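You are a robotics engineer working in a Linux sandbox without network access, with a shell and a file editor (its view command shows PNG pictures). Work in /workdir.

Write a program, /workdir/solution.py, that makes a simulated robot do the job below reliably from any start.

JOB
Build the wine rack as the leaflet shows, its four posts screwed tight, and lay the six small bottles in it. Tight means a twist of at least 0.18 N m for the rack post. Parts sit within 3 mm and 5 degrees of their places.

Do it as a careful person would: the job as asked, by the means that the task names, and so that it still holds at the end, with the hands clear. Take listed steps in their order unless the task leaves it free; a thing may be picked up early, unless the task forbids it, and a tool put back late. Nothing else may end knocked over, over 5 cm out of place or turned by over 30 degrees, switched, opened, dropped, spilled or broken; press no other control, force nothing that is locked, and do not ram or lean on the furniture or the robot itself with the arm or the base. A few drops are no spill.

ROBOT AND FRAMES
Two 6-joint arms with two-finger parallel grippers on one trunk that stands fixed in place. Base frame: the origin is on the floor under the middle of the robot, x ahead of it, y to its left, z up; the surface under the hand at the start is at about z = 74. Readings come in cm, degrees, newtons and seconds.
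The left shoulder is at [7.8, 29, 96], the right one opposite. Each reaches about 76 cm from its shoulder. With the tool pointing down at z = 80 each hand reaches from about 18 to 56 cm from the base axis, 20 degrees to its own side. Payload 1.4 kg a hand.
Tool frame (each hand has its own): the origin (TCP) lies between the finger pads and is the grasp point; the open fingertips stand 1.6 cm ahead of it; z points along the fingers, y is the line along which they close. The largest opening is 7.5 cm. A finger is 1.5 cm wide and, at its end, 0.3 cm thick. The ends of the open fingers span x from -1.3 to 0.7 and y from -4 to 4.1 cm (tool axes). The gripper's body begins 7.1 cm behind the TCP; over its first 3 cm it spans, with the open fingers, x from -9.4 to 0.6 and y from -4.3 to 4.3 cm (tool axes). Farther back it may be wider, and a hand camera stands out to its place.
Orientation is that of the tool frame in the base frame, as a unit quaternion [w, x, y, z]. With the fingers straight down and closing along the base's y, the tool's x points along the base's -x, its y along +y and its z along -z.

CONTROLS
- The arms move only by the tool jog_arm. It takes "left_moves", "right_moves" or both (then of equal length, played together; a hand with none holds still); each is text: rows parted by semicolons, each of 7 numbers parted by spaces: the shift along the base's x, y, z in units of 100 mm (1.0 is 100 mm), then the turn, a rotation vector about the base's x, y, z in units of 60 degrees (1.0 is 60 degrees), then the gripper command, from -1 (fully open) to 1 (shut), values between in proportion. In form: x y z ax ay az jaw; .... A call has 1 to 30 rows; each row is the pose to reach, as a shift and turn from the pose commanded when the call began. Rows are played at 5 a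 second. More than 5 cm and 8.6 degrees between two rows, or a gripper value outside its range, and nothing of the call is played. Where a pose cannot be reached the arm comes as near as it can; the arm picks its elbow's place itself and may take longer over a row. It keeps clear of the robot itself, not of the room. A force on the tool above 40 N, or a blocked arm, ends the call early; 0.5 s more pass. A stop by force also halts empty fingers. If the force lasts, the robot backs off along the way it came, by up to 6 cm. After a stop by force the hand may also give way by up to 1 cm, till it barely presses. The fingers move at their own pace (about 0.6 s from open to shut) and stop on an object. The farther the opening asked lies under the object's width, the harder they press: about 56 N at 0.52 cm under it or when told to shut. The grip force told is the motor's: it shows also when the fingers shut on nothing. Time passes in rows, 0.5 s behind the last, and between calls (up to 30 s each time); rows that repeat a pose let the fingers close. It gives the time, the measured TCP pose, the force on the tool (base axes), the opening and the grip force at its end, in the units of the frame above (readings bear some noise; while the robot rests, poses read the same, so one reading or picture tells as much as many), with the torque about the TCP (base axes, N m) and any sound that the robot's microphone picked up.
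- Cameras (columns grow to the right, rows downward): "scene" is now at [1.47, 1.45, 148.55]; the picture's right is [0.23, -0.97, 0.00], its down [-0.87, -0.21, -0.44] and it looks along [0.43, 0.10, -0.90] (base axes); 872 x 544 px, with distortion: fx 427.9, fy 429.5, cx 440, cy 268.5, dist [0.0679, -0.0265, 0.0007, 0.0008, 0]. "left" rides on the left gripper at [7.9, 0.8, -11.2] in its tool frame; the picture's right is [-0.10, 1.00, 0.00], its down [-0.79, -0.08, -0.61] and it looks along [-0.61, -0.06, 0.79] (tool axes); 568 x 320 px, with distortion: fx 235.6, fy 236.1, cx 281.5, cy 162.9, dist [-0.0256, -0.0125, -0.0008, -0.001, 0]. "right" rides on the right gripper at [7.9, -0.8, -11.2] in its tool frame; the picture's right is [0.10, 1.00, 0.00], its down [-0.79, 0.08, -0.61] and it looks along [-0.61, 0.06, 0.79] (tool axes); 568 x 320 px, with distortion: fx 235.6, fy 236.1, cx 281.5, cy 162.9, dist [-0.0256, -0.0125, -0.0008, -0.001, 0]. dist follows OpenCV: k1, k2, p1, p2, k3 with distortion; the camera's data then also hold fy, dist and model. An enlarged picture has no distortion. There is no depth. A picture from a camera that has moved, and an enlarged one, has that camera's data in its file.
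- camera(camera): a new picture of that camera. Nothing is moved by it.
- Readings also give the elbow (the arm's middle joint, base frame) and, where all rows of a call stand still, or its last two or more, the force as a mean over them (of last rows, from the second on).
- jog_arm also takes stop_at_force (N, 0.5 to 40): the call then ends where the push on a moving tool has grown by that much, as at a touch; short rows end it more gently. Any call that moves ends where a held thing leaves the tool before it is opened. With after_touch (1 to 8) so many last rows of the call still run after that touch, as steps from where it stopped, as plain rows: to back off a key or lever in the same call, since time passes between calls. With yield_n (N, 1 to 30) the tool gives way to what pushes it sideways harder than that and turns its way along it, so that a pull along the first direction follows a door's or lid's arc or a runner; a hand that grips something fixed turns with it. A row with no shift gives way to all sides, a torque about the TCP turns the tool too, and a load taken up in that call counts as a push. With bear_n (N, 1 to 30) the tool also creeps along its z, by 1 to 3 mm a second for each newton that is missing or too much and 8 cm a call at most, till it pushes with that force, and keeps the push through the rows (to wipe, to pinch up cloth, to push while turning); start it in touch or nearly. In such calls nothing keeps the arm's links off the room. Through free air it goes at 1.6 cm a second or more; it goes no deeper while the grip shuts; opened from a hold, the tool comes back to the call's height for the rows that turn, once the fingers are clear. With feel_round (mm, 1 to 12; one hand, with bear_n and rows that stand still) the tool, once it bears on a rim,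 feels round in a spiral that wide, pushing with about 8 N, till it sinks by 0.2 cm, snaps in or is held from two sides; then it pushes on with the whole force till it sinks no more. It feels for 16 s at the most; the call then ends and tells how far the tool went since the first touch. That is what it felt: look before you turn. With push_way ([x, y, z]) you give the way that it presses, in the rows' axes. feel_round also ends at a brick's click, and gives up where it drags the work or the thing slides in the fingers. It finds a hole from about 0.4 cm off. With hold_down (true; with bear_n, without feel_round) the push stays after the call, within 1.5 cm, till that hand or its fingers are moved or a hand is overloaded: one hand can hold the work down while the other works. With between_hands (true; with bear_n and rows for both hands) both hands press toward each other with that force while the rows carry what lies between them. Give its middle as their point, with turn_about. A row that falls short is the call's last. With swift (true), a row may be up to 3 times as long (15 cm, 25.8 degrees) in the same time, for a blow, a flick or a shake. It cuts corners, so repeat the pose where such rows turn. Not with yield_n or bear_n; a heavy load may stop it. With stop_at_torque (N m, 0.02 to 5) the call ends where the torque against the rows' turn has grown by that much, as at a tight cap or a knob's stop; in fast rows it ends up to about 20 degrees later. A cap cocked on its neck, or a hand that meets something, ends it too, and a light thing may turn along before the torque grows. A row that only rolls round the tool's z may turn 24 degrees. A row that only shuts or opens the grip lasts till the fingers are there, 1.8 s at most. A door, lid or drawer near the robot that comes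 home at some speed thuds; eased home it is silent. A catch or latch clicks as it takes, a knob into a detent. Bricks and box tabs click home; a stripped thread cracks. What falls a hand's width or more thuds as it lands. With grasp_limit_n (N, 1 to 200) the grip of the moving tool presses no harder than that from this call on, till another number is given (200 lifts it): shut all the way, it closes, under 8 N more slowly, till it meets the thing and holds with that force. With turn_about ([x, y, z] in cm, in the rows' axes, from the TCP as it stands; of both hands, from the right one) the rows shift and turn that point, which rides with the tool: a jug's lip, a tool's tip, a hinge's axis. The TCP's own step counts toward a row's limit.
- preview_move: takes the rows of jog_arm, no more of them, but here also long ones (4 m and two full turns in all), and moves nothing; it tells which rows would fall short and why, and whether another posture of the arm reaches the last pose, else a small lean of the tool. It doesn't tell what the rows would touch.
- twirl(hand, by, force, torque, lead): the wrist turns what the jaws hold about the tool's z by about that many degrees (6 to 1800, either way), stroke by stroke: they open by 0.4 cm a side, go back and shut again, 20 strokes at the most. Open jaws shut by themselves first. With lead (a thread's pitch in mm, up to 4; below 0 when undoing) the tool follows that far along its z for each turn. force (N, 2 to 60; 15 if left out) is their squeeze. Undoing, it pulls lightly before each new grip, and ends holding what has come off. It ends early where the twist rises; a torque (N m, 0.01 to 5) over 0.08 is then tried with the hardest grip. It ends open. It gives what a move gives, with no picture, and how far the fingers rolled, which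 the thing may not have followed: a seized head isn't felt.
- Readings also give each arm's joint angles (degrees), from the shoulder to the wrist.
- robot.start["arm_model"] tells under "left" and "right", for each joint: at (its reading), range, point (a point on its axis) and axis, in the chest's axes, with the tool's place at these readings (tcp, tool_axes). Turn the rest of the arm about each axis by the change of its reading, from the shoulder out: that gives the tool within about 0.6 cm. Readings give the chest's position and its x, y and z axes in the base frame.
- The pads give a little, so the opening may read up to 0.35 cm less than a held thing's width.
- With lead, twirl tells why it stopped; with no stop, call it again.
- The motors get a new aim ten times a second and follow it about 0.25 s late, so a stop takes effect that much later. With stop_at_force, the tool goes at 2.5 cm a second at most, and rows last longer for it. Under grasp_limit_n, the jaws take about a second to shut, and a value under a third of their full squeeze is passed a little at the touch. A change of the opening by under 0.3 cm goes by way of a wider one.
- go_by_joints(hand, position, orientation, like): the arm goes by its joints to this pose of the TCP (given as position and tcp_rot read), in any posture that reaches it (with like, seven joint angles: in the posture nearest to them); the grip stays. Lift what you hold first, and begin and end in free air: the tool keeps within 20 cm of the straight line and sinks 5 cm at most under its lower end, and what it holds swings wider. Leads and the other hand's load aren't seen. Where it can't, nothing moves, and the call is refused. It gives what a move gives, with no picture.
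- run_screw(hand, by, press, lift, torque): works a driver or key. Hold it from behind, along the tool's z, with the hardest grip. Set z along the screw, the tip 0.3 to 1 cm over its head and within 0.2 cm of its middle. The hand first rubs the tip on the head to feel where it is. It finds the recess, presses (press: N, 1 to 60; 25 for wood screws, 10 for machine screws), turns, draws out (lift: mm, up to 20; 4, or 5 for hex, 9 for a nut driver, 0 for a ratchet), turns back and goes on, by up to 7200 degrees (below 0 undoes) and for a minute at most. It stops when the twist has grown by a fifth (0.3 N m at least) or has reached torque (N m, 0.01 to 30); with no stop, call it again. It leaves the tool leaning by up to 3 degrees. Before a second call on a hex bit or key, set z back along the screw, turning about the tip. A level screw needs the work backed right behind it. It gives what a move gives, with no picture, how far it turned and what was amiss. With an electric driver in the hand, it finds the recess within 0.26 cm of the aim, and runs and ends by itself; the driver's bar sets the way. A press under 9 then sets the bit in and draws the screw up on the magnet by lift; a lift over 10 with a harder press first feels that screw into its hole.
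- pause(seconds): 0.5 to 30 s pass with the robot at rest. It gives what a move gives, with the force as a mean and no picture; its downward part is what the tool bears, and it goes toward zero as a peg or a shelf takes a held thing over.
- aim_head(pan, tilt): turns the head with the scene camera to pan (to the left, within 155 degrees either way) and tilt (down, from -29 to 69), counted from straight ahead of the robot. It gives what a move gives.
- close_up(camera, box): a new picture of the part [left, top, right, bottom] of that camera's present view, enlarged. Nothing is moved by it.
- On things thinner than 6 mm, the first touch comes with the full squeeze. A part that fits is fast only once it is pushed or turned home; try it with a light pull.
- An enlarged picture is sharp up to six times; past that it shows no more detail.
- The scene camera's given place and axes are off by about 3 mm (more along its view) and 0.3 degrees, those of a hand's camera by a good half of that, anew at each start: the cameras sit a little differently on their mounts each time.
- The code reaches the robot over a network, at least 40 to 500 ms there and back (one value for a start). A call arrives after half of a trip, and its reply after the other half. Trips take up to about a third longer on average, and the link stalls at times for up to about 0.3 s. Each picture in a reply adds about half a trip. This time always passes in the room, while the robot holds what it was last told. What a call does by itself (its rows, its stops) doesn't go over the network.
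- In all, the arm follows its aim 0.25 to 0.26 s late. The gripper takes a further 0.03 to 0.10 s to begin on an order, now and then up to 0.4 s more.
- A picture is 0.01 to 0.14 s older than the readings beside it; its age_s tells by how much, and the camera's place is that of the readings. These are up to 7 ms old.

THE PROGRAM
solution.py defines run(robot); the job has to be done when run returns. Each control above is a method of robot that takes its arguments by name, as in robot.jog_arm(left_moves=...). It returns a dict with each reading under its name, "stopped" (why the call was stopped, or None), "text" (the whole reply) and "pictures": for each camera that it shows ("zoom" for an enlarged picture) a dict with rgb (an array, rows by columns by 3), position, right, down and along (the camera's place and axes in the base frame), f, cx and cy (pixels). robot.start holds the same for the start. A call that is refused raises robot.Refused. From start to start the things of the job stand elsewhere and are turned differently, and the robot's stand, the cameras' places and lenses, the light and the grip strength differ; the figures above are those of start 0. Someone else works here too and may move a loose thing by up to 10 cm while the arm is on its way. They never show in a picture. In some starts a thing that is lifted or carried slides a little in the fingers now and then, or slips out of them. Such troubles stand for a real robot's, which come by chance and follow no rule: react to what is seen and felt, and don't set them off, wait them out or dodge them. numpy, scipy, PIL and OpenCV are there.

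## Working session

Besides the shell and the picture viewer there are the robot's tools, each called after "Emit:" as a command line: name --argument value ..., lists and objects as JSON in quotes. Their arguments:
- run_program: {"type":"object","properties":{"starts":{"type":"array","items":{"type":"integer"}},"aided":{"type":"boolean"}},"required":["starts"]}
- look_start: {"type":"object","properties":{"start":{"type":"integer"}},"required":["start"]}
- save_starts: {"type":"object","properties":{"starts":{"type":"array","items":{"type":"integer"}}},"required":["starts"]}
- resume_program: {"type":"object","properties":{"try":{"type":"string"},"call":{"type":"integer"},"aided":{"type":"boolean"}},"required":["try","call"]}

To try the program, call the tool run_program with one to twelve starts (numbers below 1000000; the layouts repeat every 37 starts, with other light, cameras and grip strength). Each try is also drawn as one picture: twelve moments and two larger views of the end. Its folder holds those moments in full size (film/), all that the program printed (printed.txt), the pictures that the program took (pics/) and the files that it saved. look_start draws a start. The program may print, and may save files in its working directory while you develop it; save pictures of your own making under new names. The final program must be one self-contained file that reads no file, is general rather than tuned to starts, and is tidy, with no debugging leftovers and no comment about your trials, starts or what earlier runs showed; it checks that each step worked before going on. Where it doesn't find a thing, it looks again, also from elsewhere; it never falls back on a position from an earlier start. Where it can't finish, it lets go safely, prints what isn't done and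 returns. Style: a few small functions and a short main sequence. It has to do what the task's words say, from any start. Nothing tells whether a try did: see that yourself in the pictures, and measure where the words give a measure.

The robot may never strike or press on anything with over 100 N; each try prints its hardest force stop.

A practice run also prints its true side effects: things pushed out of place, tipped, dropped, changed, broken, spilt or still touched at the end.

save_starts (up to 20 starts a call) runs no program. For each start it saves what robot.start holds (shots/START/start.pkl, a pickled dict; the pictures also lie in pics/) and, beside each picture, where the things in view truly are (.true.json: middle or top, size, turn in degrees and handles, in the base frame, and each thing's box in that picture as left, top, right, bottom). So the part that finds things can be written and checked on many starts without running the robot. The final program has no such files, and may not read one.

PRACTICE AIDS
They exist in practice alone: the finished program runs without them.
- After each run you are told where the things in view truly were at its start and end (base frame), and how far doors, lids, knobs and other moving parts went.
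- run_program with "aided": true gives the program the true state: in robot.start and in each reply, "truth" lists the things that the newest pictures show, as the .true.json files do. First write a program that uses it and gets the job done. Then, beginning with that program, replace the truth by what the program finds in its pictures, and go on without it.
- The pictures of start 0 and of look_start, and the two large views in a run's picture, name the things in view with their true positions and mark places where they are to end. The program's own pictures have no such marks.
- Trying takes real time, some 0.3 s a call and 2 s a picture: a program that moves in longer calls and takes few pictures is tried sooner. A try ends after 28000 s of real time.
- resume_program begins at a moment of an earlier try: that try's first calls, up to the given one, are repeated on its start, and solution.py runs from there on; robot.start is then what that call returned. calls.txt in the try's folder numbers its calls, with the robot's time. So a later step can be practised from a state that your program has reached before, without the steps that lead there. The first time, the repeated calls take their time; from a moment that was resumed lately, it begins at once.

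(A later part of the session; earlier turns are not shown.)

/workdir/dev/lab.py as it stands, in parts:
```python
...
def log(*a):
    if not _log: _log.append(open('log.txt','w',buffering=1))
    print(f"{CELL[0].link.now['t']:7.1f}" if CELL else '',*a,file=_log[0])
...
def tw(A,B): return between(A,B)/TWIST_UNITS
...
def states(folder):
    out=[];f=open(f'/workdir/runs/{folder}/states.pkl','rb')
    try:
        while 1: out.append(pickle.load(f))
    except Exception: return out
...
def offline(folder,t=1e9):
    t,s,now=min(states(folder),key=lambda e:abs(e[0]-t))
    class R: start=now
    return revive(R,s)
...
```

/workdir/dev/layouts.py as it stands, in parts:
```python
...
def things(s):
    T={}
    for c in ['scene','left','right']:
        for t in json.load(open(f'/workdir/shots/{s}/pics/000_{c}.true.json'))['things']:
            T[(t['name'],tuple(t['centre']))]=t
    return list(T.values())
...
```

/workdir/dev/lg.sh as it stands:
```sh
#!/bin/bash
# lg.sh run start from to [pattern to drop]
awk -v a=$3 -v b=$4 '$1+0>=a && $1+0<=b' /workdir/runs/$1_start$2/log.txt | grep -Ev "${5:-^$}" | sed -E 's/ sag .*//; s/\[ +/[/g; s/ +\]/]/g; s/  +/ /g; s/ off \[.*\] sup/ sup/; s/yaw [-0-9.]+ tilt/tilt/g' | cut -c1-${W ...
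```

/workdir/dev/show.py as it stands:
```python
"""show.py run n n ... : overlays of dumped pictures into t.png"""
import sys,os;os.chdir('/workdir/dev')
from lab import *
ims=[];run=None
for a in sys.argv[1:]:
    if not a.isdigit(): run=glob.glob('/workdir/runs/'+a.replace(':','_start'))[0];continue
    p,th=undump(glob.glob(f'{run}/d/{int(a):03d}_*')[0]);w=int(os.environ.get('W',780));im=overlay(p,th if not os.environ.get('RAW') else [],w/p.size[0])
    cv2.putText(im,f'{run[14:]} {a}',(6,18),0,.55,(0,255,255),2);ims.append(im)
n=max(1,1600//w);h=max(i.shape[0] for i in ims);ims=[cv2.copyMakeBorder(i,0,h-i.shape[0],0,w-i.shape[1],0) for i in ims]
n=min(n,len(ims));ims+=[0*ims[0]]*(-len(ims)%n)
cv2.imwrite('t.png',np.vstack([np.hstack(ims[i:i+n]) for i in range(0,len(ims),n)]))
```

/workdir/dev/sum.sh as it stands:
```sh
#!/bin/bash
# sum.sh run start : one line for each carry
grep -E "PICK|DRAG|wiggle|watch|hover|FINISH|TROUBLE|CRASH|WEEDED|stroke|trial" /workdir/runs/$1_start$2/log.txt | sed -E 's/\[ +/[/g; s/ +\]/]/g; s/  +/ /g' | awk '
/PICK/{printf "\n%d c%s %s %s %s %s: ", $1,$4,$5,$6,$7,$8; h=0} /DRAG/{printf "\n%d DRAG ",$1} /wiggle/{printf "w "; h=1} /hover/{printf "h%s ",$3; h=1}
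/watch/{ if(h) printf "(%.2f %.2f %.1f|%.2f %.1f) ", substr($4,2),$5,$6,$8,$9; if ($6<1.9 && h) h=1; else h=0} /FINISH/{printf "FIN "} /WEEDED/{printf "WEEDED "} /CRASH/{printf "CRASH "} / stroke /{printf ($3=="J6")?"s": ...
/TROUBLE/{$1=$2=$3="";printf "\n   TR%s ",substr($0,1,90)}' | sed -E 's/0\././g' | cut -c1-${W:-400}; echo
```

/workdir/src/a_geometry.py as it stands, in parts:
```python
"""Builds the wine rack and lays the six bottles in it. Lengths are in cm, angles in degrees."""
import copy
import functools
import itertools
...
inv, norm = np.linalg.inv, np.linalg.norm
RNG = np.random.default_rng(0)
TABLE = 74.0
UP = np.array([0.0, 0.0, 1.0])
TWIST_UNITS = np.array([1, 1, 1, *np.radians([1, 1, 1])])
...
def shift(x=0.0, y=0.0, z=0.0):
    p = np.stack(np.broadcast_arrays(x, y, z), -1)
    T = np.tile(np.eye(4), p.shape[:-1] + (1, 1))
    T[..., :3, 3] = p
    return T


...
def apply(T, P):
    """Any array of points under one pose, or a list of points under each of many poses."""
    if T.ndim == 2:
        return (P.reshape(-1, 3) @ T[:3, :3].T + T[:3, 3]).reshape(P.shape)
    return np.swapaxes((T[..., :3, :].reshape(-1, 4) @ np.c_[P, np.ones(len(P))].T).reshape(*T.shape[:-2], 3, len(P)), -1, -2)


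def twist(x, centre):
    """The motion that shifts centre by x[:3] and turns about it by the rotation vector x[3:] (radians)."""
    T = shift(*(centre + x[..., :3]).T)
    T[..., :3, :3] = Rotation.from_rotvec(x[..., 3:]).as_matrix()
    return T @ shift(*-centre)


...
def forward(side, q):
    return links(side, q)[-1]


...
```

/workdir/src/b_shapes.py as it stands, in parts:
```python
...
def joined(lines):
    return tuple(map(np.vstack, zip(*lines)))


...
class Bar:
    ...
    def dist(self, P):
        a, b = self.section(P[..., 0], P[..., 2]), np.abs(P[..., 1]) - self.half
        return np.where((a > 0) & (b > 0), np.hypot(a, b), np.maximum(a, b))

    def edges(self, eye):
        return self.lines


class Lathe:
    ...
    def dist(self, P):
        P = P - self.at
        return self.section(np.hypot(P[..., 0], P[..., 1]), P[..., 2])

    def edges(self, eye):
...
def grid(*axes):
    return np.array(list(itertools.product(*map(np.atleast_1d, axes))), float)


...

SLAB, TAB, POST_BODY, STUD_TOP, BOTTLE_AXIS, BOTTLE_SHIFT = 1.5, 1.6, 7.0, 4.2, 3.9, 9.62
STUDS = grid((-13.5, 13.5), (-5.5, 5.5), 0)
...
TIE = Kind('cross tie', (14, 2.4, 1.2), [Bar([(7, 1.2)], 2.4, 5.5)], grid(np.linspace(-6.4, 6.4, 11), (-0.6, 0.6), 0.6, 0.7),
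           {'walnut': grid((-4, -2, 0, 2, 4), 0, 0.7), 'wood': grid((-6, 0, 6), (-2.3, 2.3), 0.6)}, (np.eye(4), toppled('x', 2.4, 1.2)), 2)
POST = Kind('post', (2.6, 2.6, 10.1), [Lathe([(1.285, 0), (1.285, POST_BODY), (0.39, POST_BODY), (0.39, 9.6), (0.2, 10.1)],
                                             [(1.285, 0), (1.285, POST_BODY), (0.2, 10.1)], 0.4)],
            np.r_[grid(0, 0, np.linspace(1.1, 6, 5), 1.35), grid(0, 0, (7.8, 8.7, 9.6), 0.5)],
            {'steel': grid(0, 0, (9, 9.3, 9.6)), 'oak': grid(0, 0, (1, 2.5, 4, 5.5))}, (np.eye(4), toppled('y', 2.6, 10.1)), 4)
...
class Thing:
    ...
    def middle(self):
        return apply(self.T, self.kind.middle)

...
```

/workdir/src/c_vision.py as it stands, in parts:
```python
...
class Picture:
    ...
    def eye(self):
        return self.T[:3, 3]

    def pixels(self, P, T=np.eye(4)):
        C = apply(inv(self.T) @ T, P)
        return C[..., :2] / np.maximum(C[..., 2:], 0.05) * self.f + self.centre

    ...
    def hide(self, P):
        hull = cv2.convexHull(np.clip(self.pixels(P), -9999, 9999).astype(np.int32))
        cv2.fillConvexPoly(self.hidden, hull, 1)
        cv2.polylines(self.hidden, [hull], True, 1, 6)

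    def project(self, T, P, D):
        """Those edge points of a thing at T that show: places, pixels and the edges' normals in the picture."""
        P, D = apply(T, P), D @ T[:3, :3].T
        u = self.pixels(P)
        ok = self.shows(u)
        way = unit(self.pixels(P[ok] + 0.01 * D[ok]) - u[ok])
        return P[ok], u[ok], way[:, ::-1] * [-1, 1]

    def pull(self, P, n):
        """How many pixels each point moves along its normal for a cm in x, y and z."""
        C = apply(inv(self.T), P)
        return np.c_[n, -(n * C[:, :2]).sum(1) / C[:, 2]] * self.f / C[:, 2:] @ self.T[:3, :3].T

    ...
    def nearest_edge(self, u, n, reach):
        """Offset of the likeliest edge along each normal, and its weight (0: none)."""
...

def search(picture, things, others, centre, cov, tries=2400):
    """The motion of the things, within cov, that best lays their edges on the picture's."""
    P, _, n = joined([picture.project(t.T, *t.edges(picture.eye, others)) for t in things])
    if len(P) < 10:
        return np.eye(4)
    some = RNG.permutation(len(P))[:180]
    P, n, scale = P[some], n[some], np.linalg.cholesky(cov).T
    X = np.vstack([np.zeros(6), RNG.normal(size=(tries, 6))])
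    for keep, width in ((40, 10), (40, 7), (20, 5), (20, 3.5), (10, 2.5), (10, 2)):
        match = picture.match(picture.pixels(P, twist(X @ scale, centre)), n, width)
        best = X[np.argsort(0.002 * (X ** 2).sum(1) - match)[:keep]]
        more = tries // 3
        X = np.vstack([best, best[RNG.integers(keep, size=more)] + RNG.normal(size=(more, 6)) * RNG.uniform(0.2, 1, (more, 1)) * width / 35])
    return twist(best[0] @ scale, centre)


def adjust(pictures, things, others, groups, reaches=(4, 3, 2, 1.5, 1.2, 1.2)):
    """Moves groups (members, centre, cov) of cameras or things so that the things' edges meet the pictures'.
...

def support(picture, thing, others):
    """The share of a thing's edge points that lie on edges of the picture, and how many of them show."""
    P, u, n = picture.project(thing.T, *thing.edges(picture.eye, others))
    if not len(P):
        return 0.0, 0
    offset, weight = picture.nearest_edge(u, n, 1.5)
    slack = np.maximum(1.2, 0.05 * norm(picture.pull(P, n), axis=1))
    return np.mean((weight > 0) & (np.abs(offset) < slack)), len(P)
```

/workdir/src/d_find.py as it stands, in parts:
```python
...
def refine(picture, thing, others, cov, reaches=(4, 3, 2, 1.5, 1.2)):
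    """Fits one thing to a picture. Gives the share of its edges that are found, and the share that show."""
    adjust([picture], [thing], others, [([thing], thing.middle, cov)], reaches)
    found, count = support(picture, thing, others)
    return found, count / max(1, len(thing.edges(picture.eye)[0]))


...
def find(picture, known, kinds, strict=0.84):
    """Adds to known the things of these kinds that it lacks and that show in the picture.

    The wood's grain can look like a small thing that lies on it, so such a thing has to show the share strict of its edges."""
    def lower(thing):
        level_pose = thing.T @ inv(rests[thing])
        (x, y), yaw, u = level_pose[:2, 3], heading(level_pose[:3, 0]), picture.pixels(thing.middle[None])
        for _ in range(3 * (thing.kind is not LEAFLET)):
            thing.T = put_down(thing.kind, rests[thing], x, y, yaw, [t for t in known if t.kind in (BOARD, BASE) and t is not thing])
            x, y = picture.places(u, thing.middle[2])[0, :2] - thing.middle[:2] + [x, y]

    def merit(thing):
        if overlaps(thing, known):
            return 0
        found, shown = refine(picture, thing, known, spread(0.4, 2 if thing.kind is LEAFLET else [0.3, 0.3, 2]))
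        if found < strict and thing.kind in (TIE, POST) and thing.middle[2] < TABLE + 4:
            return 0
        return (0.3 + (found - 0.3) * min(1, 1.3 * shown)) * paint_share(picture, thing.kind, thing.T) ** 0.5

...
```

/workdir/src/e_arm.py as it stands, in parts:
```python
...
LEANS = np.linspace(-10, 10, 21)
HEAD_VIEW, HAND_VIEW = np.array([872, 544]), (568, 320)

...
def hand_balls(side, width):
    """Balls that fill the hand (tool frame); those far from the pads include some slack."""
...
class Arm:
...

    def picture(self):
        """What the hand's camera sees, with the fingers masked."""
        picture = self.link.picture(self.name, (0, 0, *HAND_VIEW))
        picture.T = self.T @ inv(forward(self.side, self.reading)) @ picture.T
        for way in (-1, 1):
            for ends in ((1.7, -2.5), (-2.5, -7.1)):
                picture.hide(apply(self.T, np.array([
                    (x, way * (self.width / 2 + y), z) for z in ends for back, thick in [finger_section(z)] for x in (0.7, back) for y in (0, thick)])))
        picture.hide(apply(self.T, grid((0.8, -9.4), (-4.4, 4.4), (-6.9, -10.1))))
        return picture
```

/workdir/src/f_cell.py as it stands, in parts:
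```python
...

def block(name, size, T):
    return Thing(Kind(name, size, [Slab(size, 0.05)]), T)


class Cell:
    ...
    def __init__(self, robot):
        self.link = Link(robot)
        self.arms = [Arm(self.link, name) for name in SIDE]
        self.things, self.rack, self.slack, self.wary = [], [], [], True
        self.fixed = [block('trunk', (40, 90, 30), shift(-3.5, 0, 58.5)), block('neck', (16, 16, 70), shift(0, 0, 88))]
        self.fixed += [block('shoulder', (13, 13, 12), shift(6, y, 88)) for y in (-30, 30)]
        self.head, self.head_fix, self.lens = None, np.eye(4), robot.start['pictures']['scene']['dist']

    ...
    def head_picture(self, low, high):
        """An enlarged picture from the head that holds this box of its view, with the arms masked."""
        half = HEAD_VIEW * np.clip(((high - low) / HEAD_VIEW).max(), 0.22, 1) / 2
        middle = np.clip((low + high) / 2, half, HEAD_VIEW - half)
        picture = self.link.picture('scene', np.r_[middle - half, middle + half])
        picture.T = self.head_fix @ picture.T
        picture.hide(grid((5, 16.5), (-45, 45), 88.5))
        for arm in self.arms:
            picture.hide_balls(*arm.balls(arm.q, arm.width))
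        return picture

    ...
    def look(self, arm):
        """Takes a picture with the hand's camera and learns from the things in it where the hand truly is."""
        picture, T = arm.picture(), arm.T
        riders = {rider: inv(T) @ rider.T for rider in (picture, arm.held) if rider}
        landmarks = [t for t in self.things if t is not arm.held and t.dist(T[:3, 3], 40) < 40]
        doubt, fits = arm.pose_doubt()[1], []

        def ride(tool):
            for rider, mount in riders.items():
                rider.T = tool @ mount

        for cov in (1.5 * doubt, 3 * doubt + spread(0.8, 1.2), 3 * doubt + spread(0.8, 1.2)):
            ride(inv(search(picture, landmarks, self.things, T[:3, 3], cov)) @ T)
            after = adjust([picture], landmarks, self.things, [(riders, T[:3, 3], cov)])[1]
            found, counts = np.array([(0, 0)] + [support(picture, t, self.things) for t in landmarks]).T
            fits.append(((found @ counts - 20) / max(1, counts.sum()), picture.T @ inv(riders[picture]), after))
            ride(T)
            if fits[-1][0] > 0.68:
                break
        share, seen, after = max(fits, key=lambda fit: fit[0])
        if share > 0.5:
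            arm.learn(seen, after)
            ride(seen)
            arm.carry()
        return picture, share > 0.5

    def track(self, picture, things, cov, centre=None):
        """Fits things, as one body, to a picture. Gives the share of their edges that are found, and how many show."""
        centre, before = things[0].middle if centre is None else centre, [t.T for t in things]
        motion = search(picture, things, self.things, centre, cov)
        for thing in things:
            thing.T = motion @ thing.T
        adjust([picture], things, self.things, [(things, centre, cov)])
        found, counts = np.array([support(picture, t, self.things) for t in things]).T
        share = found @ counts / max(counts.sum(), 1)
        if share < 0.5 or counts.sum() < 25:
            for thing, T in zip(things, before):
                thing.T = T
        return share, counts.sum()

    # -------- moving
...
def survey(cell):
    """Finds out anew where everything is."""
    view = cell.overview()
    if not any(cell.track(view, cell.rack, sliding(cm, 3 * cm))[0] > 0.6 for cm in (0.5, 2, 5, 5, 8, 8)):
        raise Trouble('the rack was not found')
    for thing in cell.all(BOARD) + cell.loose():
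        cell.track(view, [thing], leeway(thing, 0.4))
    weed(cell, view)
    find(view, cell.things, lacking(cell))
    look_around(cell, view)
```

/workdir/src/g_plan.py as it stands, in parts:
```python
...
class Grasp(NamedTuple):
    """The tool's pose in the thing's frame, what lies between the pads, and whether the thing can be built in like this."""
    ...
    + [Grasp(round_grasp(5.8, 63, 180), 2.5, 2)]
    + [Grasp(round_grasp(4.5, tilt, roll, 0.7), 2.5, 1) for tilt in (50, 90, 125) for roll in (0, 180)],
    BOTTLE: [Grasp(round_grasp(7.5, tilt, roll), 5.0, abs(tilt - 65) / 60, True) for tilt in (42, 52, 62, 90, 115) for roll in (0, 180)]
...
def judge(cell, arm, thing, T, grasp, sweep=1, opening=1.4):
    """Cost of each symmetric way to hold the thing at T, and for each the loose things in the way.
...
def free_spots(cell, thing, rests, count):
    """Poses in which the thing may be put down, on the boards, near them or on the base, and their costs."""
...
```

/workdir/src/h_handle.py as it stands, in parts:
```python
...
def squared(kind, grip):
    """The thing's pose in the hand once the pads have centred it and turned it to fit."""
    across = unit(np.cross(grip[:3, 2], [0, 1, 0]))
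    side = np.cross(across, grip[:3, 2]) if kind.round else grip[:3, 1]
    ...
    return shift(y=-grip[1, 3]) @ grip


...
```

```bash
cd /workdir; for s in 39 62 63 68; do W=260 dev/sum.sh 022 $s | grep -E "rail|tie|TR" ; echo; done; cd dev; python3 t17.py 022 'bottle rail' | head -30
```

```text
63 c28 l cross tie(44,5,74.6) g0: 
   TR   82 the right arm was stopped: stopped in row 22 (right hand): the held thing left the t 
   TR   128 the left arm was stopped: stopped in row 6 (left hand): the held thing left the too 
   TR   152 the left arm was stopped: stopped in row 14 (left hand): the held thing left the to 
368 c182 l bottle rail(45,18,76.3) g1: h13 (-.70 .13 2.9|.27 2.9) h9 (-.36 .09 2.9|.11 2.8) h5 (.10 .10 1.8|-.08 1.9) (-.33 .11 .3|-.06 .4) 
   TR   237 the bottle rail does not sit in its place FIN 
460 c245 r bottle rail(42,-6,77.2) g0: h5 (.08 .10 1.8|.13 1.8) (-.05 .01 -.0|.10 -.1) FIN 
506 c273 l neck rail(45,13,76.7) g0: h5 (.23 -.04 2.4|-.17 2.7) h9 (.07 .33 2.5|.31 2.6) h13 (.03 -.03 1.6|.01 1.6) (.15 .02 .1|.02 -.0) FIN 
1536 c777 r bottle rail(45,-34,76.2) g0: h13 (-.22 -.06 2.9|-.21 3.1) h9 (.20 -.21 3.1|-.04 2.9) h9 (-.00 -.19 3.1|-.33 3.1) h9 (.13 -.21 3.1|-.39 3.1) h5 (-.10 .00 2.3|.06 2.5) FIN 
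1657 c858 r neck rail(42,-54,75.9) g3: h13 (.00 -.08 2.3|.12 2.3) FIN 
1714 c894 l cross tie(36,29,75.6) g0: h9 (.05 .08 .1|.07 .6) (.06 .06 .1|.06 .2) FIN 
1768 c927 r cross tie(61,-44,75.3) g15: h5 (.11 .07 .7|.07 .8) (.10 -.02 -.1|-.02 -.1) FIN 
   TR   1077 the bottle does not lie well 
   TR   1078 no room to put the bottle down 
   TR   1079 no room to put the bottle down 
   TR   1079 no room to put the bottle down 

411 c206 l bottle rail(40,29,76.2) g0: h5 (.23 -.08 2.9|-.22 3.0) h5 (.09 .11 2.9|.03 3.0) h5 (.12 .07 2.9|.03 3.0) h9 (.05 -.10 2.8|-.13 3.1) h9 (.19 .04 2.8|-.13 3.0) h13 (-.30 .20 2.8|.15 1.8) h5 (-.05 .28 2.8|.08 2.8) h9 (.13 .21 2.8|.15 2.8) h5 (-.08 .04 
   TR   356 the bottle rail does not go on 
649 c374 l bottle rail(42,7,77.0) g0: h9 (.05 -.15 2.4|-.12 2.4) h13 (.08 .04 1.8|.09 1.7) (.14 .04 .0|.13 -.2) FIN 
732 c424 l neck rail(40,23,76.6) g0: 
   TR   435 the left arm was stopped: stopped in row 7 (left hand): the held thing left the too 
762 c443 r neck rail(39,-17,76.7) g0: h5 (.03 -.12 2.5|.00 2.2) h9 (.02 .07 1.9|.05 2.0) w (-.17 .06 .2|.02 1.7) w (-.16 .07 .2|.01 1.7) (-.45 .03 5.2|.23 5.7) h5 (-.14 .00 1.6|-.02 1.8) (-.12 .06 .2|-.12 .4) 
   TR   496 the neck rail does not sit in its place FIN 
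866 c504 l neck rail(36,4,77.7) g0: h5 (-.13 .02 1.9|.03 1.8) FIN 
   TR   969 the bottle lies too far in or out FIN 
2081 c1075 l bottle rail(39,-22,76.3) g8: h9 (-.06 .11 2.4|.08 2.3) w (.02 .13 1.0|-.02 .0) w (-.00 .13 .9|-.16 -.2) (-.09 .04 5.5|.04 5.6) h5 (-.04 .02 3.4|.04 2.8) h9 (-.12 .06 3.4|-.16 2.7) h5 (-.08 .10 3.6|.40 3.1) h5 (-.06 .09 3.5|.23 3.1) h9 (-.17 .10 2.
   TR   1164 the bottle rail does not sit in its place FIN 
2237 c1172 l bottle rail(47,4,85.8) g1: h5 (-.01 .03 2.3|.10 2.5) FIN 
2294 c1200 l neck rail(40,24,76.7) g1: h13 (.11 -.19 3.1|-.25 3.1) h5 (.06 .01 1.9|.03 1.9) FIN 
2364 c1243 l cross tie(37,35,75.3) g1: h9 (-.09 -.09 .9|-.10 .8) (-.15 -.21 .6|-.22 .2) w (-.13 -.31 .6|-.32 .1) w (-.05 -.39 .6|-.40 .2) (.13 .46 3.1|.46 3.3) h9 (.09 .14 .4|.14 .6) (.04 .00 .1|.00 .1) FIN 
2453 c1294 r cross tie(48,-28,75.3) g1: h5 (.02 .03 .4|.03 .5) FIN 

64 c28 l bottle rail(35,24,76.2) g0: h13 (.31 .08 2.6|-.02 2.7) h9 (.23 .11 2.6|.10 2.8) h13 (-.02 .07 1.6|.07 1.6) (-.08 .07 -.0|.05 .0) FIN 
165 c93 l neck rail(35,19,76.7) g0: h5 (.11 .05 1.6|-.03 1.7) (-.04 -.03 -.0|.07 .1) FIN 
   TR   472 the post is not where it was WEEDED 
   TR   528 something has been moved 
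1563 c741 r bottle rail(33,-33,76.2) g7: h13 (.18 .04 2.9|.13 2.9) h9 (.15 .17 2.8|.24 2.5) FIN 
1635 c789 r neck rail(35,-23,76.7) g0: h5 (.03 .06 2.8|-.06 2.9) h5 (.00 -.13 3.0|-.14 2.9) h5 (.05 .03 2.3|.04 2.3) FIN 
1700 c832 l cross tie(44,30,75.3) g0: h5 (.02 .01 .7|.01 .8) (-.00 .03 .1|.02 .1) FIN 
1755 c861 r cross tie(51,-10,74.6) g3: h13 (.07 -.08 .8|-.08 .7) (.03 .31 -.0|.31 .2) FIN 
   TR   956 the bottle lies too far in or out FIN 
   TR   1047 the bottle does not sit in its place FIN 

131 c64 r bottle rail(40,-24,76.2) g1: h5 (.07 .01 1.6|-.02 1.6) (-.02 -.00 .0|.10 .1) FIN 
173 c91 l neck rail(40,24,76.7) g0: h9 (.16 .07 2.4|-.10 2.7) h5 (.09 .10 1.7|-.10 1.9) (.05 .13 .1|.02 .1) FIN 
1195 c562 l bottle rail(40,29,76.2) g1: h9 (-.07 -.07 1.8|-.03 1.8) (-.07 .01 .1|.08 .1) FIN 
1258 c595 r neck rail(56,1,75.9) g3: h13 (.09 .06 2.1|.11 2.0) FIN 
1333 c633 r cross tie(37,-30,75.4) g7: 
   TR   646 the right arm was stopped: stopped in row 1 (right hand): the held thing left the t 
1364 c654 l cross tie(56,52,75.0) g5: h5 (.04 -.05 .6|-.06 .7) (.05 .10 .0|.10 .2) FIN 
1422 c685 r cross tie(37,-30,75.4) g7: h9 (.05 .06 .6|.06 .6) (.07 .00 -.0|.00 -.0) FIN 
   TR   743 the bottle does not sit in its place FIN 

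37 103 4 err(tool) med [ 0.02 -0.01 -0.16] first [ 0.12  0.   -0.22] last [ 0.02  0.02 -0.12] true grip first [-3.86 -0.08  0.45] range [0.22 0.05 0.21]
38 108 11 err(tool) med [-0.01 -0.   -0.04] first [-0.02  0.07 -0.07] last [-0.09 -0.04 -0.02] true grip first [-3.69  0.05  0.86] range [0.33 0.11 0.32]
39 392 8 err(tool) med [ 0.37  0.14 -0.01] first [ 0.8   0.12 -0.1 ] last [-0.19  0.13  0.13] true grip first [-2.41  0.18  2.25] range [0.98 0.13 0.34]
39 488 5 err(tool) med [-0.09  0.02 -0.12] first [-0.04 -0.04 -0.08] last [-0.04  0.02 -0.12] true grip first [-3.89 -0.08  0.82] range [0.16 0.18 0.09]
39 1578 12 err(tool) med [ 0.05  0.37 -0.18] first [ 0.02  0.39 -0.15] last [ 0.05  0.29 -0.22] true grip first [-3.85  0.26  0.42] range [0.15 0.2  0.25]
40 144 8 err(tool) med [ 0.11  0.07 -0.1 ] first [ 0.09  0.09 -0.  ] last [-0.05  0.07 -0.09] true grip first [-3.5   0.01  0.91] range [0.27 0.17 0.16]
41 220 4 err(tool) med [-0.01 -0.01  0.  ] first [-0.02 -0.01 -0.06] last [ 0.01 -0.01  0.  ] true grip first [-3.78 -0.24  0.86] range [0.12 0.06 0.08]
41 1480 4 err(tool) med [-0.09  0.07  0.07] first [-0.13  0.09  0.08] last [-0.05  0.06 -0.05] true grip first [-2.7   0.11  2.81] range [0.18 0.09 0.11]
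44 302 20 err(tool) med [ 0.41 -0.   -0.14] first [ 0.07  0.09 -0.03] last [ 0.19 -0.02 -0.13] true grip first [-3.4  -0.    1.78] range [0.72 0.23 0.37]
46 334 4 err(tool) med [-0.07 -0.04 -0.04] first [ 0.1  -0.07 -0.06] last [-0.08 -0.04 -0.02] true grip first [-3.68 -0.12  0.71] range [0.28 0.11 0.08]
46 1578 6 err(tool) med [ 0.09  0.01 -0.25] first [ 0.06  0.   -0.3 ] last [ 0.09  0.02 -0.15] true grip first [-3.48  0.01  1.58] range [0.24 0.07 0.21]
50 93 8 err(tool) med [ 0.27 -0.08 -0.06] first [ 0.54 -0.02 -0.06] last [ 0.01 -0.05 -0.06] true grip first [-3.37 -0.18  0.77] range [0.69 0.13 0.09]
50 1286 4 err(tool) med [-0.08  0.01 -0.1 ] first [-0.08  0.02 -0.08] last [-0.07 -0.01 -0.12] true grip first [-3.43 -0.09  1.9 ] range [0.05 0.04 0.11]
62 435 26 err(tool) med [-0.19  0.03  0.21] first [-0.23 -0.22  0.43] last [-0.14  0.45 -0.1 ] true grip first [-4.03 -0.14  1.49] range [0.35 0.66 0.45]
62 682 7 err(tool) med [ 0.07 -0.21 -0.24] first [ 0.05  0.08 -0.07] last [ 0.07 -0.08 -0.24] true grip first [-3.72  0.16  0.73] range [0.16 0.79 0.84]
62 2121 17 err(tool) med [0.04 0.05 0.31] first [ 0.07 -0.1   0.35] last [0.07 0.12 0.2 ] true grip first [ 3.28 -0.05  2.48] range [0.3  0.24 0.55]
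62 2270 5 err(tool) med [-0.17 -0.18 -0.08] first [-0.19 -0.2  -0.03] last [-0.17 -0.18 -0.17] true grip first [-3.73 -0.08  1.76] range [0.07 0.08 0.1 ]
63 102 8 err(tool) med [-0.05 -0.06 -0.08] first [ 0.14 -0.13 -0.07] last [-0.07 -0.06 -0.11] true grip first [-3.54  0.05  0.79] range [0.2  0.11 0.12]
63 1590 6 err(tool) med [-0.26  0.05  0.2 ] first [-0.3  0.   0.1] last [-0.23  0.13  0.08] true grip first [ 3.57 -0.2  -0.02] range [0.17 0.22 0.22]
68 156 4 err(tool) med [ 0.06  0.05 -0.03] first [ 0.13  0.01 -0.05] last [ 0.06  0.12 -0.01] true grip first [-3.16  0.11  1.97] range [0.24 0.06 0.01]
68 1235 4 err(tool) med [ 0.08  0.09 -0.02] first [ 0.07  0.09 -0.01] last [ 0.06  0.05 -0.09] true grip first [-3.23  0.06  1.94] range [0.07 0.09 0.1 ]
```

```bash
cd /workdir; grep -E "DRAG|PICK|TROUBLE" runs/022_start51/log.txt | sed -E 's/\[ +/[/g; s/  +/ /g' | cut -c1-170 | head -40; for s in 37 39 44 46 50 62; do echo $s $(grep -c DRAG runs/022_start$s/log.txt); done; grep -h " find " runs/022_*/log.txt | grep -oE "'post\([^)]*\) [0-9.]+" | awk '{z=$1; sub(/.*,/,"",z); z=z+0; print (z>78?"stand":"lie"), $2}' | sort | awk '{a[$1]=a[$1]" "$2} END{for(k in a) print k, a[k]}'
```

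```text
 67.7 DRAG call 29 [34.18 -18.7 76.1 ] 0.3 true-model [0.02 0.2 -0. ] yaw 0.0 tilt 0
 67.7 PICK call 29 l neck rail(31,0,75.8) g0 cost 2.4 -> [55.89 25.55 74. ] [] true-model [-0.11 0.26 0.45] yaw -26.0 tilt 3
 116.5 DRAG call 54 [34.18 -18.7 76.1 ] 0.3 true-model [0.02 0.2 -0. ] yaw 0.0 tilt 0
 153.8 TROUBLE call 68 the right arm was stopped: stopped in row 21 (right hand): the held thing left the tool; the commanded pose is now the measured one
 170.0 DRAG call 81 [34.05 -14.97 76.11] 15.0 true-model [0.05 0.27 -0.01] yaw 15.0 tilt 0
 207.9 DRAG call 98 [33.36 -11.08 76.19] 30.9 true-model [0.04 0.18 -0.09] yaw 31.0 tilt 0
 237.1 DRAG call 113 [38.1 -14.14 76.14] 54.1 true-model [-0. 0.24 -0.04] yaw 54.0 tilt 0
 264.3 DRAG call 128 [35.39 -11.5 76.07] 69.7 true-model [0.01 0.2 0.03] yaw 70.0 tilt 0
 289.8 DRAG call 143 [36.92 -12.54 76.16] 77.2 true-model [0.08 0.24 -0.06] yaw 77.0 tilt 0
 314.7 DRAG call 158 [36.9 -12.52 76.2 ] 77.0 true-model [0.1 0.22 -0.1 ] yaw 77.0 tilt 0
 338.9 DRAG call 173 [36.9 -12.52 76.18] 77.0 true-model [0.1 0.22 -0.08] yaw 77.0 tilt 0
 362.5 DRAG call 188 [36.9 -12.52 76.19] 77.0 true-model [0.1 0.22 -0.09] yaw 77.0 tilt 0
 386.1 DRAG call 203 [36.89 -12.52 76.2 ] 77.0 true-model [0.11 0.22 -0.1 ] yaw 77.0 tilt 0
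 409.6 DRAG call 218 [36.9 -12.52 76.19] 77.1 true-model [0.1 0.22 -0.09] yaw 77.0 tilt 0
 433.5 DRAG call 233 [36.89 -12.52 76.19] 77.1 true-model [0.11 0.22 -0.09] yaw 77.0 tilt 0
 456.4 DRAG call 248 [36.89 -12.51 76.18] 77.0 true-model [0.11 0.21 -0.08] yaw 77.0 tilt 0
 483.3 DRAG call 266 [36.9 -12.53 76.1 ] 77.1 true-model [0.1 0.23 -0. ] yaw 77.0 tilt 0
 507.4 DRAG call 281 [36.87 -12.52 76.27] 77.1 true-model [0.13 0.22 -0.17] yaw 77.0 tilt 0
 533.4 DRAG call 297 [36.9 -12.53 76.15] 77.1 true-model [0.1 0.23 -0.05] yaw 77.0 tilt 0
 559.5 DRAG call 314 [36.91 -12.53 76.18] 77.1 true-model [0.09 0.23 -0.08] yaw 77.0 tilt 0
 583.5 DRAG call 329 [36.91 -12.52 76.16] 77.0 true-model [0.09 0.22 -0.06] yaw 77.0 tilt 0
 612.1 DRAG call 348 [36.91 -12.53 76.18] 77.0 true-model [0.09 0.23 -0.08] yaw 77.0 tilt 0
 635.9 DRAG call 363 [36.91 -12.53 76.18] 77.0 true-model [0.09 0.23 -0.08] yaw 77.0 tilt 0
 659.4 DRAG call 378 [36.91 -12.53 76.18] 77.0 true-model [0.09 0.23 -0.08] yaw 77.0 tilt 0
 683.5 DRAG call 393 [36.93 -12.53 76.16] 77.1 true-model [0.07 0.23 -0.06] yaw 77.0 tilt 0
 707.8 DRAG call 408 [36.91 -12.54 76.19] 77.1 true-model [0.09 0.24 -0.09] yaw 77.0 tilt 0
 731.9 DRAG call 423 [36.91 -12.53 76.19] 77.0 true-model [0.09 0.23 -0.09] yaw 77.0 tilt 0
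 755.0 DRAG call 438 [36.92 -12.52 76.17] 77.0 true-model [0.08 0.22 -0.07] yaw 77.0 tilt 0
 779.0 DRAG call 453 [36.91 -12.53 76.19] 77.1 true-model [0.09 0.23 -0.09] yaw 77.0 tilt 0
 803.1 DRAG call 468 [36.91 -12.53 76.18] 77.1 true-model [0.09 0.23 -0.08] yaw 77.0 tilt 0
 826.1 DRAG call 483 [36.91 -12.52 76.2 ] 77.1 true-model [0.09 0.22 -0.1 ] yaw 77.0 tilt 0
 850.6 DRAG call 498 [36.91 -12.53 76.19] 77.1 true-model [0.09 0.23 -0.09] yaw 77.0 tilt 0
 874.1 DRAG call 513 [36.91 -12.52 76.19] 77.0 true-model [0.09 0.22 -0.09] yaw 77.0 tilt 0
 899.6 DRAG call 530 [36.91 -12.52 76.19] 77.0 true-model [0.09 0.22 -0.09] yaw 77.0 tilt 0
 922.8 DRAG call 545 [36.9 -12.52 76.2 ] 77.0 true-model [0.1 0.22 -0.1 ] yaw 77.0 tilt 0
 949.4 DRAG call 563 [36.91 -12.53 76.17] 77.1 true-model [0.09 0.23 -0.07] yaw 77.0 tilt 0
 972.5 DRAG call 578 [36.9 -12.52 76.19] 77.1 true-model [0.1 0.22 -0.09] yaw 77.0 tilt 0
 996.5 DRAG call 594 [36.91 -12.51 76.19] 77.0 true-model [0.09 0.21 -0.09] yaw 77.0 tilt 0
 1020.2 DRAG call 609 [36.91 -12.53 76.19] 77.1 true-model [0.09 0.23 -0.09] yaw 77.0 tilt 0
 1043.8 DRAG call 624 [36.91 -12.52 76.21] 77.1 true-model [0.09 0.22 -0.11] yaw 77.0 tilt 0
37 0
39 7
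44 7
46 6
50 0
62 10
stand  0.51 0.52 0.56 0.61 0.70 0.74 0.75 0.81 0.88 0.88 0.89 0.91 0.91 0.92 0.93 0.93 0.94 0.94 0.94 0.94 0.94 0.96 0.96 0.96 0.97 0.97 0.97 0.97 0.98 0.98 0.98 0.98 0.98 0.98 0.98 0.98 0.98 0.98 0.98 0.99 0.99 0.99 0.99 0.99 1.00 1.00 1.00
lie  0.67 0.72 0.82 0.82 0.83 0.84 0.85 0.92 0.95 0.97
```

```bash
cd /workdir; W=230 dev/lg.sh 022 51 314 340; awk '$1+0>=314 && $1+0<=340' runs/022_start51/log.txt | grep -E " look| track" | awk '{print $2,$3,$4}' | tr '\n' ';'; cd dev; python3 - <<'P'
from lab import *
S=states('022_start51')
for t,s,now in S:
    if 318<t<338: print(round(t,1),now['right_position'],now['right_contact_force'],now['right_torque'],now['right_width'],now['right_joint angles'],s['arms'][1]['aim'])
P
```

```text
 314.7 move r 7 [38.62 -27.15 84.29] err [-0.03 -0.14 -0.26 -0.26 0.58 0.28] dq [-0.1 0.7 -0.33 0.27 0.19 -0.4]
 314.7 track 80 base(37,-13,76.2) 1 [-0.11 -0. 0.03 -0.01 0.1 -1.2] 0.93 244
 314.7 DRAG call 158 [36.9 -12.52 76.2] 77.0 true-model [0.1 0.22 -0.1] tilt 0
 319.0 move r 1 [37.72 -27.77 96.66] err [0.02 0.1 0.28 -0.05 -0.71 -0.13] dq [0.24 -0.62 0.11 -0.23 0.19 0.33]
 319.0 look r 81 ok moved [-0.06 0.2 0.01 -0.1 -0.07 0.13] sup 0.91 612
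 319.0 track 82 base(37,-13,76.2) 1 [-0.02 -0.01 0.01 0.02 -0.41 0.12] 0.90 193
 321.8 move r 1 [37.32 -27.85 84.25] err [-0.31 0.03 -0.13 0.05 0.89 -0.06] dq [0.04 0.25 -0.04 0.66 -0.1 0.12]
 321.8 look r 83 ok moved [-0.01 0.07 0.07 -0.14 -0.05 0.03] sup 0.88 820
 321.8 track 84 base(37,-13,76.2) 1 [-0.01 -0.01 -0.03 -0.03 0.18 -0.01] 0.90 206
 324.2 move r 4 [38.46 -27.41 81.53] err [0.1 0.04 0.21 0.16 -0.26 -0.19] dq [-0.02 -0.29 -0.15 0.15 -0.09 0.2]
 324.2 look r 85 ok moved [0.01 -0.23 -0.03 -0.06 -0.06 -0.27] sup 0.85 750
 324.2 track 86 base(37,-12,76.2) 1 [0.01 0.05 -0. -0.1 0.19 -0.03] 0.86 209
 326.3 move r 2 [38.48 -27.42 80.1] err [-0.14 -0.17 -0.22 -0.05 0.17 0.02] dq [-0.25 0.18 0.36 -0.33 -0.02 -0.27]
 327.8 move r 3 [39.24 -26.8 77.7] err [0.01 0.07 0.08 0.04 -0.14 0.22] dq [0.11 -0.19 0.07 -0.01 -0.05 -0.1]
 331.0 shut 0.75
 333.8 move r 7 [39.68 -26.7 77.61] err [-4.31 -0.5 -0.02 -1.58 9.04 -0.3] dq [0.22 -0.7 1.32 8.49 0.66 0.42]
 338.9 move r 8 [38.98 -27.41 84.26] err [-0.07 0.05 -0.28 -0.12 0.5 0.09] dq [0.14 0.57 -0.09 0.02 0.08 0.04]
 338.9 track 87 base(37,-13,76.2) 1 [-0.08 -0.1 0. 0.05 -0.04 -1.08] 0.93 244
 338.9 DRAG call 173 [36.9 -12.52 76.18] 77.0 true-model [0.1 0.22 -0.08] tilt 0
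track 80 base(37,-13,76.2);look r 81;track 82 base(37,-13,76.2);look r 83;track 84 base(37,-13,76.2);look r 85;track 86 base(37,-12,76.2);track 87 base(37,-13,76.2);319.0 [37.89, -27.57, 96.49] [-1.3, 2.0, -2.3] [-0.04, -0.12, -0.07] 3.81 [4.6, 7.2, 0.0, 99.5, 60.4, 84.2, -24.1] [  4.05   6.41  98.33  61.55  82.95 -25.11]
319.0 [37.89, -27.57, 96.49] [-1.3, 2.0, -2.3] [-0.04, -0.12, -0.07] 3.81 [4.6, 7.2, 0.0, 99.5, 60.4, 84.2, -24.1] [  4.05   6.41  98.33  61.55  82.95 -25.11]
321.8 [37.42, -27.74, 84.06] [1.0, 0.7, 3.0] [-0.05, 0.11, -0.08] 3.81 [4.2, 15.2, 0.0, 119.5, 33.6, 83.8, -24.5] [  3.67  16.25 120.19  31.83  82.7  -25.56]
321.8 [37.42, -27.74, 84.06] [1.0, 0.7, 3.0] [-0.05, 0.11, -0.08] 3.81 [4.2, 15.2, 0.0, 119.5, 33.6, 83.8, -24.5] [  3.67  16.25 120.19  31.83  82.7  -25.56]
324.2 [38.58, -27.36, 81.24] [1.0, -1.8, 1.6] [-0.08, 0.12, 0.04] 3.81 [4.6, 20.2, 0.0, 120.4, 26.7, 83.8, -23.9] [  4.97  21.61 121.24  24.95  82.79 -23.5 ]
324.2 [38.58, -27.36, 81.24] [1.0, -1.8, 1.6] [-0.08, 0.12, 0.04] 3.81 [4.6, 20.2, 0.0, 120.4, 26.7, 83.8, -23.9] [  4.97  21.61 121.24  24.95  82.79 -23.5 ]
326.3 [38.54, -27.13, 79.82] [-0.7, -0.8, 2.2] [0.07, 0.15, 0.08] 3.81 [5.1, 22.7, 0.0, 120.7, 24.6, 84.0, -23.9] [  5.71  23.87 121.18  23.23  84.83 -23.18]
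327.8 [39.33, -26.46, 77.39] [-4.9, -1.4, 2.3] [0.03, 0.08, 0.07] 3.81 [6.0, 27.5, 0.0, 120.5, 19.6, 84.1, -23.2] [  6.44  28.91 119.32  18.17  84.98 -22.44]
331.0 [39.42, -26.53, 77.31] [-6.7, -2.6, 2.7] [0.14, -0.13, 0.09] 0.75 [6.1, 27.7, 0.0, 120.4, 19.4, 84.4, -23.1] [  6.44  28.91 119.32  18.17  84.98 -22.44]
333.8 [39.7, -26.43, 77.31] [-13.7, -1.0, 6.1] [-0.18, -0.38, 0.12] 0.84 [6.5, 34.8, 0.0, 108.4, 33.4, 85.1, -22.5] [  6.75  36.87 105.92  25.84  85.02 -22.18]
334.9 [39.6, -26.51, 77.36] [-1.3, 1.1, 2.0] [-0.26, -0.31, -0.01] 0.84 [6.4, 34.8, 0.0, 108.5, 33.6, 85.2, -22.6] [  6.49  35.   108.21  33.16  84.98 -22.63]
336.4 [39.59, -26.48, 77.36] [-0.9, -0.5, 0.4] [0.0, 0.06, 0.02] 3.33 [6.5, 34.8, 0.0, 108.5, 33.7, 85.2, -22.6] [  6.49  35.   108.21  33.16  84.98 -22.63]
```

```bash
cd /workdir; python3 - <<'P'
import re
def sub(f,a,b,n=1):
    s=open(f).read();assert s.count(a)>=1,(f,a);
    if n: assert s.count(a)==n,(f,a,s.count(a))
    open(f,'w').write(s.replace(a,b))
open('/workdir/dev/ed.py','w').write('''def sub(f,a,b,n=1):
    f='/workdir/'+(f if '/' in f else 'src/'+f);s=open(f).read();assert s.count(a)>=1,(f,a)
    if n: assert s.count(a)==n,(f,a,s.count(a))
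    open(f,'w').write(s.replace(a,b))
''')
P
cp -r src dev/src_022; cd dev; python3 - <<'P'
from ed import sub
sub('a_geometry.py',"TABLE = 74.0\n","TABLE, TRUNK_TOP, TRUNK_FRONT = 74.0, 86.2, 16.5\n")
sub('a_geometry.py',"import copy\n","import contextlib\nimport copy\n")
sub('b_shapes.py',"4.2, 3.9, 9.62","4.2, 4.0, 9.62")
sub('c_vision.py','''    def project(self, T, P, D):''','''    def hide_trunk(self):
        a, b, c = np.array([min(TRUNK_TOP - self.eye[2], 0), 0, self.eye[0] - TRUNK_FRONT]) @ self.T[:3, :3]
        rows, columns = np.ogrid[:self.size[1], :self.size[0]]
        self.hidden[a * (columns - self.centre[0]) + b * (rows - self.centre[1]) + c * self.f > 0] = 1

    def project(self, T, P, D):''')
sub('c_vision.py','''def search(picture, things, others, centre, cov, tries=2400):
    """The motion of the things, within cov, that best lays their edges on the picture's."""
    P, _, n = joined([picture.project(t.T, *t.edges(picture.eye, others)) for t in things])
    if len(P) < 10:
        return np.eye(4)
    some = RNG.permutation(len(P))[:180]
    P, n, scale = P[some], n[some], np.linalg.cholesky(cov).T
    X = np.vstack([np.zeros(6), RNG.normal(size=(tries, 6))])
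    for keep, width in ((40, 10), (40, 7), (20, 5), (20, 3.5), (10, 2.5), (10, 2)):
        match = picture.match(picture.pixels(P, twist(X @ scale, centre)), n, width)
''','''def search(pictures, things, others, centre, cov, tries=2400):
    """The motion of the things, within cov, that best lays their edges on the pictures'."""
    views, scale = [], np.linalg.cholesky(cov).T
    for picture in pictures * bool(things):
        P, _, n = joined([picture.project(t.T, *t.edges(picture.eye, others)) for t in things])
        some = RNG.permutation(len(P))[:180]
        if len(P) >= 10:
            views.append((picture, P[some], n[some]))
    if not views:
        return np.eye(4)
    X = np.vstack([np.zeros(6), RNG.normal(size=(tries, 6))])
    for keep, width in ((40, 10), (40, 7), (20, 5), (20, 3.5), (10, 2.5), (10, 2)):
        motions = twist(X @ scale, centre)
        match = np.average([p.match(p.pixels(P, motions), n, width) for p, P, n in views], 0, [len(P) for _, P, _ in views])
''')
s=open('/workdir/src/c_vision.py').read();i=s.index('def support(')
open('/workdir/src/c_vision.py','w').write(s[:i]+'''def support(pictures, things, others):
    """The share of the things' edge points that lie on edges of the pictures, and how many of them show."""
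    hits = []
    for picture, thing in itertools.product(pictures, things):
        P, u, n = picture.project(thing.T, *thing.edges(picture.eye, others))
        if len(P):
            offset, weight = picture.nearest_edge(u, n, 1.5)
            hits.extend((weight > 0) & (np.abs(offset) < np.maximum(1.2, 0.05 * norm(picture.pull(P, n), axis=1))))
    return np.count_nonzero(hits) / max(1, len(hits)), len(hits)
''')
sub('d_find.py',"support(picture, thing, others)","support([picture], [thing], others)")
sub('d_find.py',"        if found < strict and thing.kind in (TIE, POST) and thing.middle[2] < TABLE + 4:","        if thing.kind in (TIE, POST) and found < strict - 0.15 * (thing.middle[2] > TABLE + 4):")
sub('d_find.py',"The wood's grain can look like a small thing that lies on it, so such a thing has to show the share strict of its edges.","The wood's grain can look like a small thing, so a tie or a post has to show about the share strict of its edges.")
sub('e_arm.py',"HEAD_VIEW, HAND_VIEW = np.array([872, 544]), (568, 320)","HEAD_VIEW, HAND_VIEW, GRIP_VIEW = np.array([872, 544]), (0, 0, 568, 320), (100, 32, 470, 242)")
sub('e_arm.py','''    def picture(self):
        """What the hand's camera sees, with the fingers masked."""
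        picture = self.link.picture(self.name, (0, 0, *HAND_VIEW))
        picture.T = self.T @ inv(forward(self.side, self.reading)) @ picture.T
''','''    def picture(self, box):
        """What the hand's camera sees in this box of its view, with the robot masked."""
        picture = self.link.picture(self.name, box)
        picture.T = self.T @ inv(forward(self.side, self.reading)) @ picture.T
        picture.hide_trunk()
''')
sub('f_cell.py',"shift(-3.5, 0, 58.5)), block('neck', (16, 16, 70), shift(0, 0, 88))]","shift(TRUNK_FRONT - 20, 0, TRUNK_TOP - 30)), block('neck', (16, 16, 70), shift(0, 0, 86))]")
sub('f_cell.py',"(13, 13, 12), shift(6, y, 88))","(13, 13, 14), shift(6, y, 86))")
sub('f_cell.py',"        picture.hide(grid((5, 16.5), (-45, 45), 88.5))\n","        picture.hide_trunk()\n")
sub('f_cell.py',"arm.picture(), arm.T","arm.picture(HAND_VIEW), arm.T")
sub('f_cell.py',"ride(inv(search(picture, landmarks","ride(inv(search([picture], landmarks")
sub('f_cell.py','''            found, counts = np.array([(0, 0)] + [support(picture, t, self.things) for t in landmarks]).T
            fits.append(((found @ counts - 20) / max(1, counts.sum()), picture.T''','''            found, count = support([picture], landmarks, self.things)
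            fits.append((found - 20 / max(1, count), picture.T''')
sub('f_cell.py','''    def track(self, picture, things, cov, centre=None):
        """Fits things, as one body, to a picture. Gives the share of their edges that are found, and how many show."""
        centre, before = things[0].middle if centre is None else centre, [t.T for t in things]
        motion = search(picture, things, self.things, centre, cov)
        for thing in things:
            thing.T = motion @ thing.T
        adjust([picture], things, self.things, [(things, centre, cov)])
        found, counts = np.array([support(picture, t, self.things) for t in things]).T
        share = found @ counts / max(counts.sum(), 1)
        if share < 0.5 or counts.sum() < 25:
            for thing, T in zip(things, before):
                thing.T = T
        return share, counts.sum()
''','''    def track(self, pictures, things, cov, centre=None):
        """Fits things, as one body, to pictures. Gives the share of their edges that are found, and how many show."""
        centre, before = things[0].middle if centre is None else centre, [t.T for t in things]
        motion = search(pictures, things, self.things, centre, cov)
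        for thing in things:
            thing.T = motion @ thing.T
        adjust(pictures, things, self.things, [(things, centre, cov)])
        share, count = support(pictures, things, self.things)
        if share < 0.5 or count < FEW:
            for thing, T in zip(things, before):
                thing.T = T
        return share, count
''')
sub('f_cell.py','def block(name','FEW = 25\n\n\ndef block(name')
sub('f_cell.py',"self.things, self.rack, self.slack, self.wary = [], [], [], True","self.things, self.rack, self.slack, self.wary, self.drags = [], [], [], True, 0")
sub('f_cell.py',"cell.track(view, cell.rack,","cell.track([view], cell.rack,")
sub('f_cell.py',"cell.track(view, [thing],","cell.track([view], [thing],")
sub('g_plan.py',"for tilt in (50, 90, 125) for roll","for tilt in (50, 65, 80, 100, 125) for roll")
P
python3 - <<'P'
import sys;sys.path.insert(0,'/workdir/dev')
from lab import *
ts=[float(l.split()[0]) for l in open('/workdir/runs/022_start39/log.txt') if 'no room' in l];print(ts)
c=offline('022_start39',ts[0]);arm=[a for a in c.arms if a.held][0];th=arm.held;print(arm.width,tw(np.eye(4),inv(arm.grip)),inv(arm.grip).round(2))
for G in (inv(arm.grip),inv(squared(th.kind,arm.grip))):
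    g=Grasp(G,arm.width,0);sp,co=free_spots(c,th,th.kind.rests[:2],300);r=np.array([judge(c,arm,th,s,g)[0].min() for s in sp[:80]]);print(len(sp),np.sort(r)[:8])
    print((Thing(th.kind,np.eye(4)).dist(apply(G,hand_balls(arm.side,round(arm.width+1.4,1))[:,:3]),7.)-hand_balls(arm.side,round(arm.width+1.4,1))[:,3]).min())
P
```

```text
[2022.9, 2033.0, 2033.0]
4.69 [ -0.88   0.05   7.77 155.75  -2.16 -86.68] [[ 0.53 -0.01 -0.85 -0.88]
 [-0.04 -1.   -0.01  0.05]
 [-0.85  0.04 -0.53  7.77]
 [ 0.    0.    0.    1.  ]]
300 [inf inf inf inf inf inf inf inf]
-0.6593941450119019
300 [inf inf inf inf inf inf inf inf]
-0.5461241006851196
```

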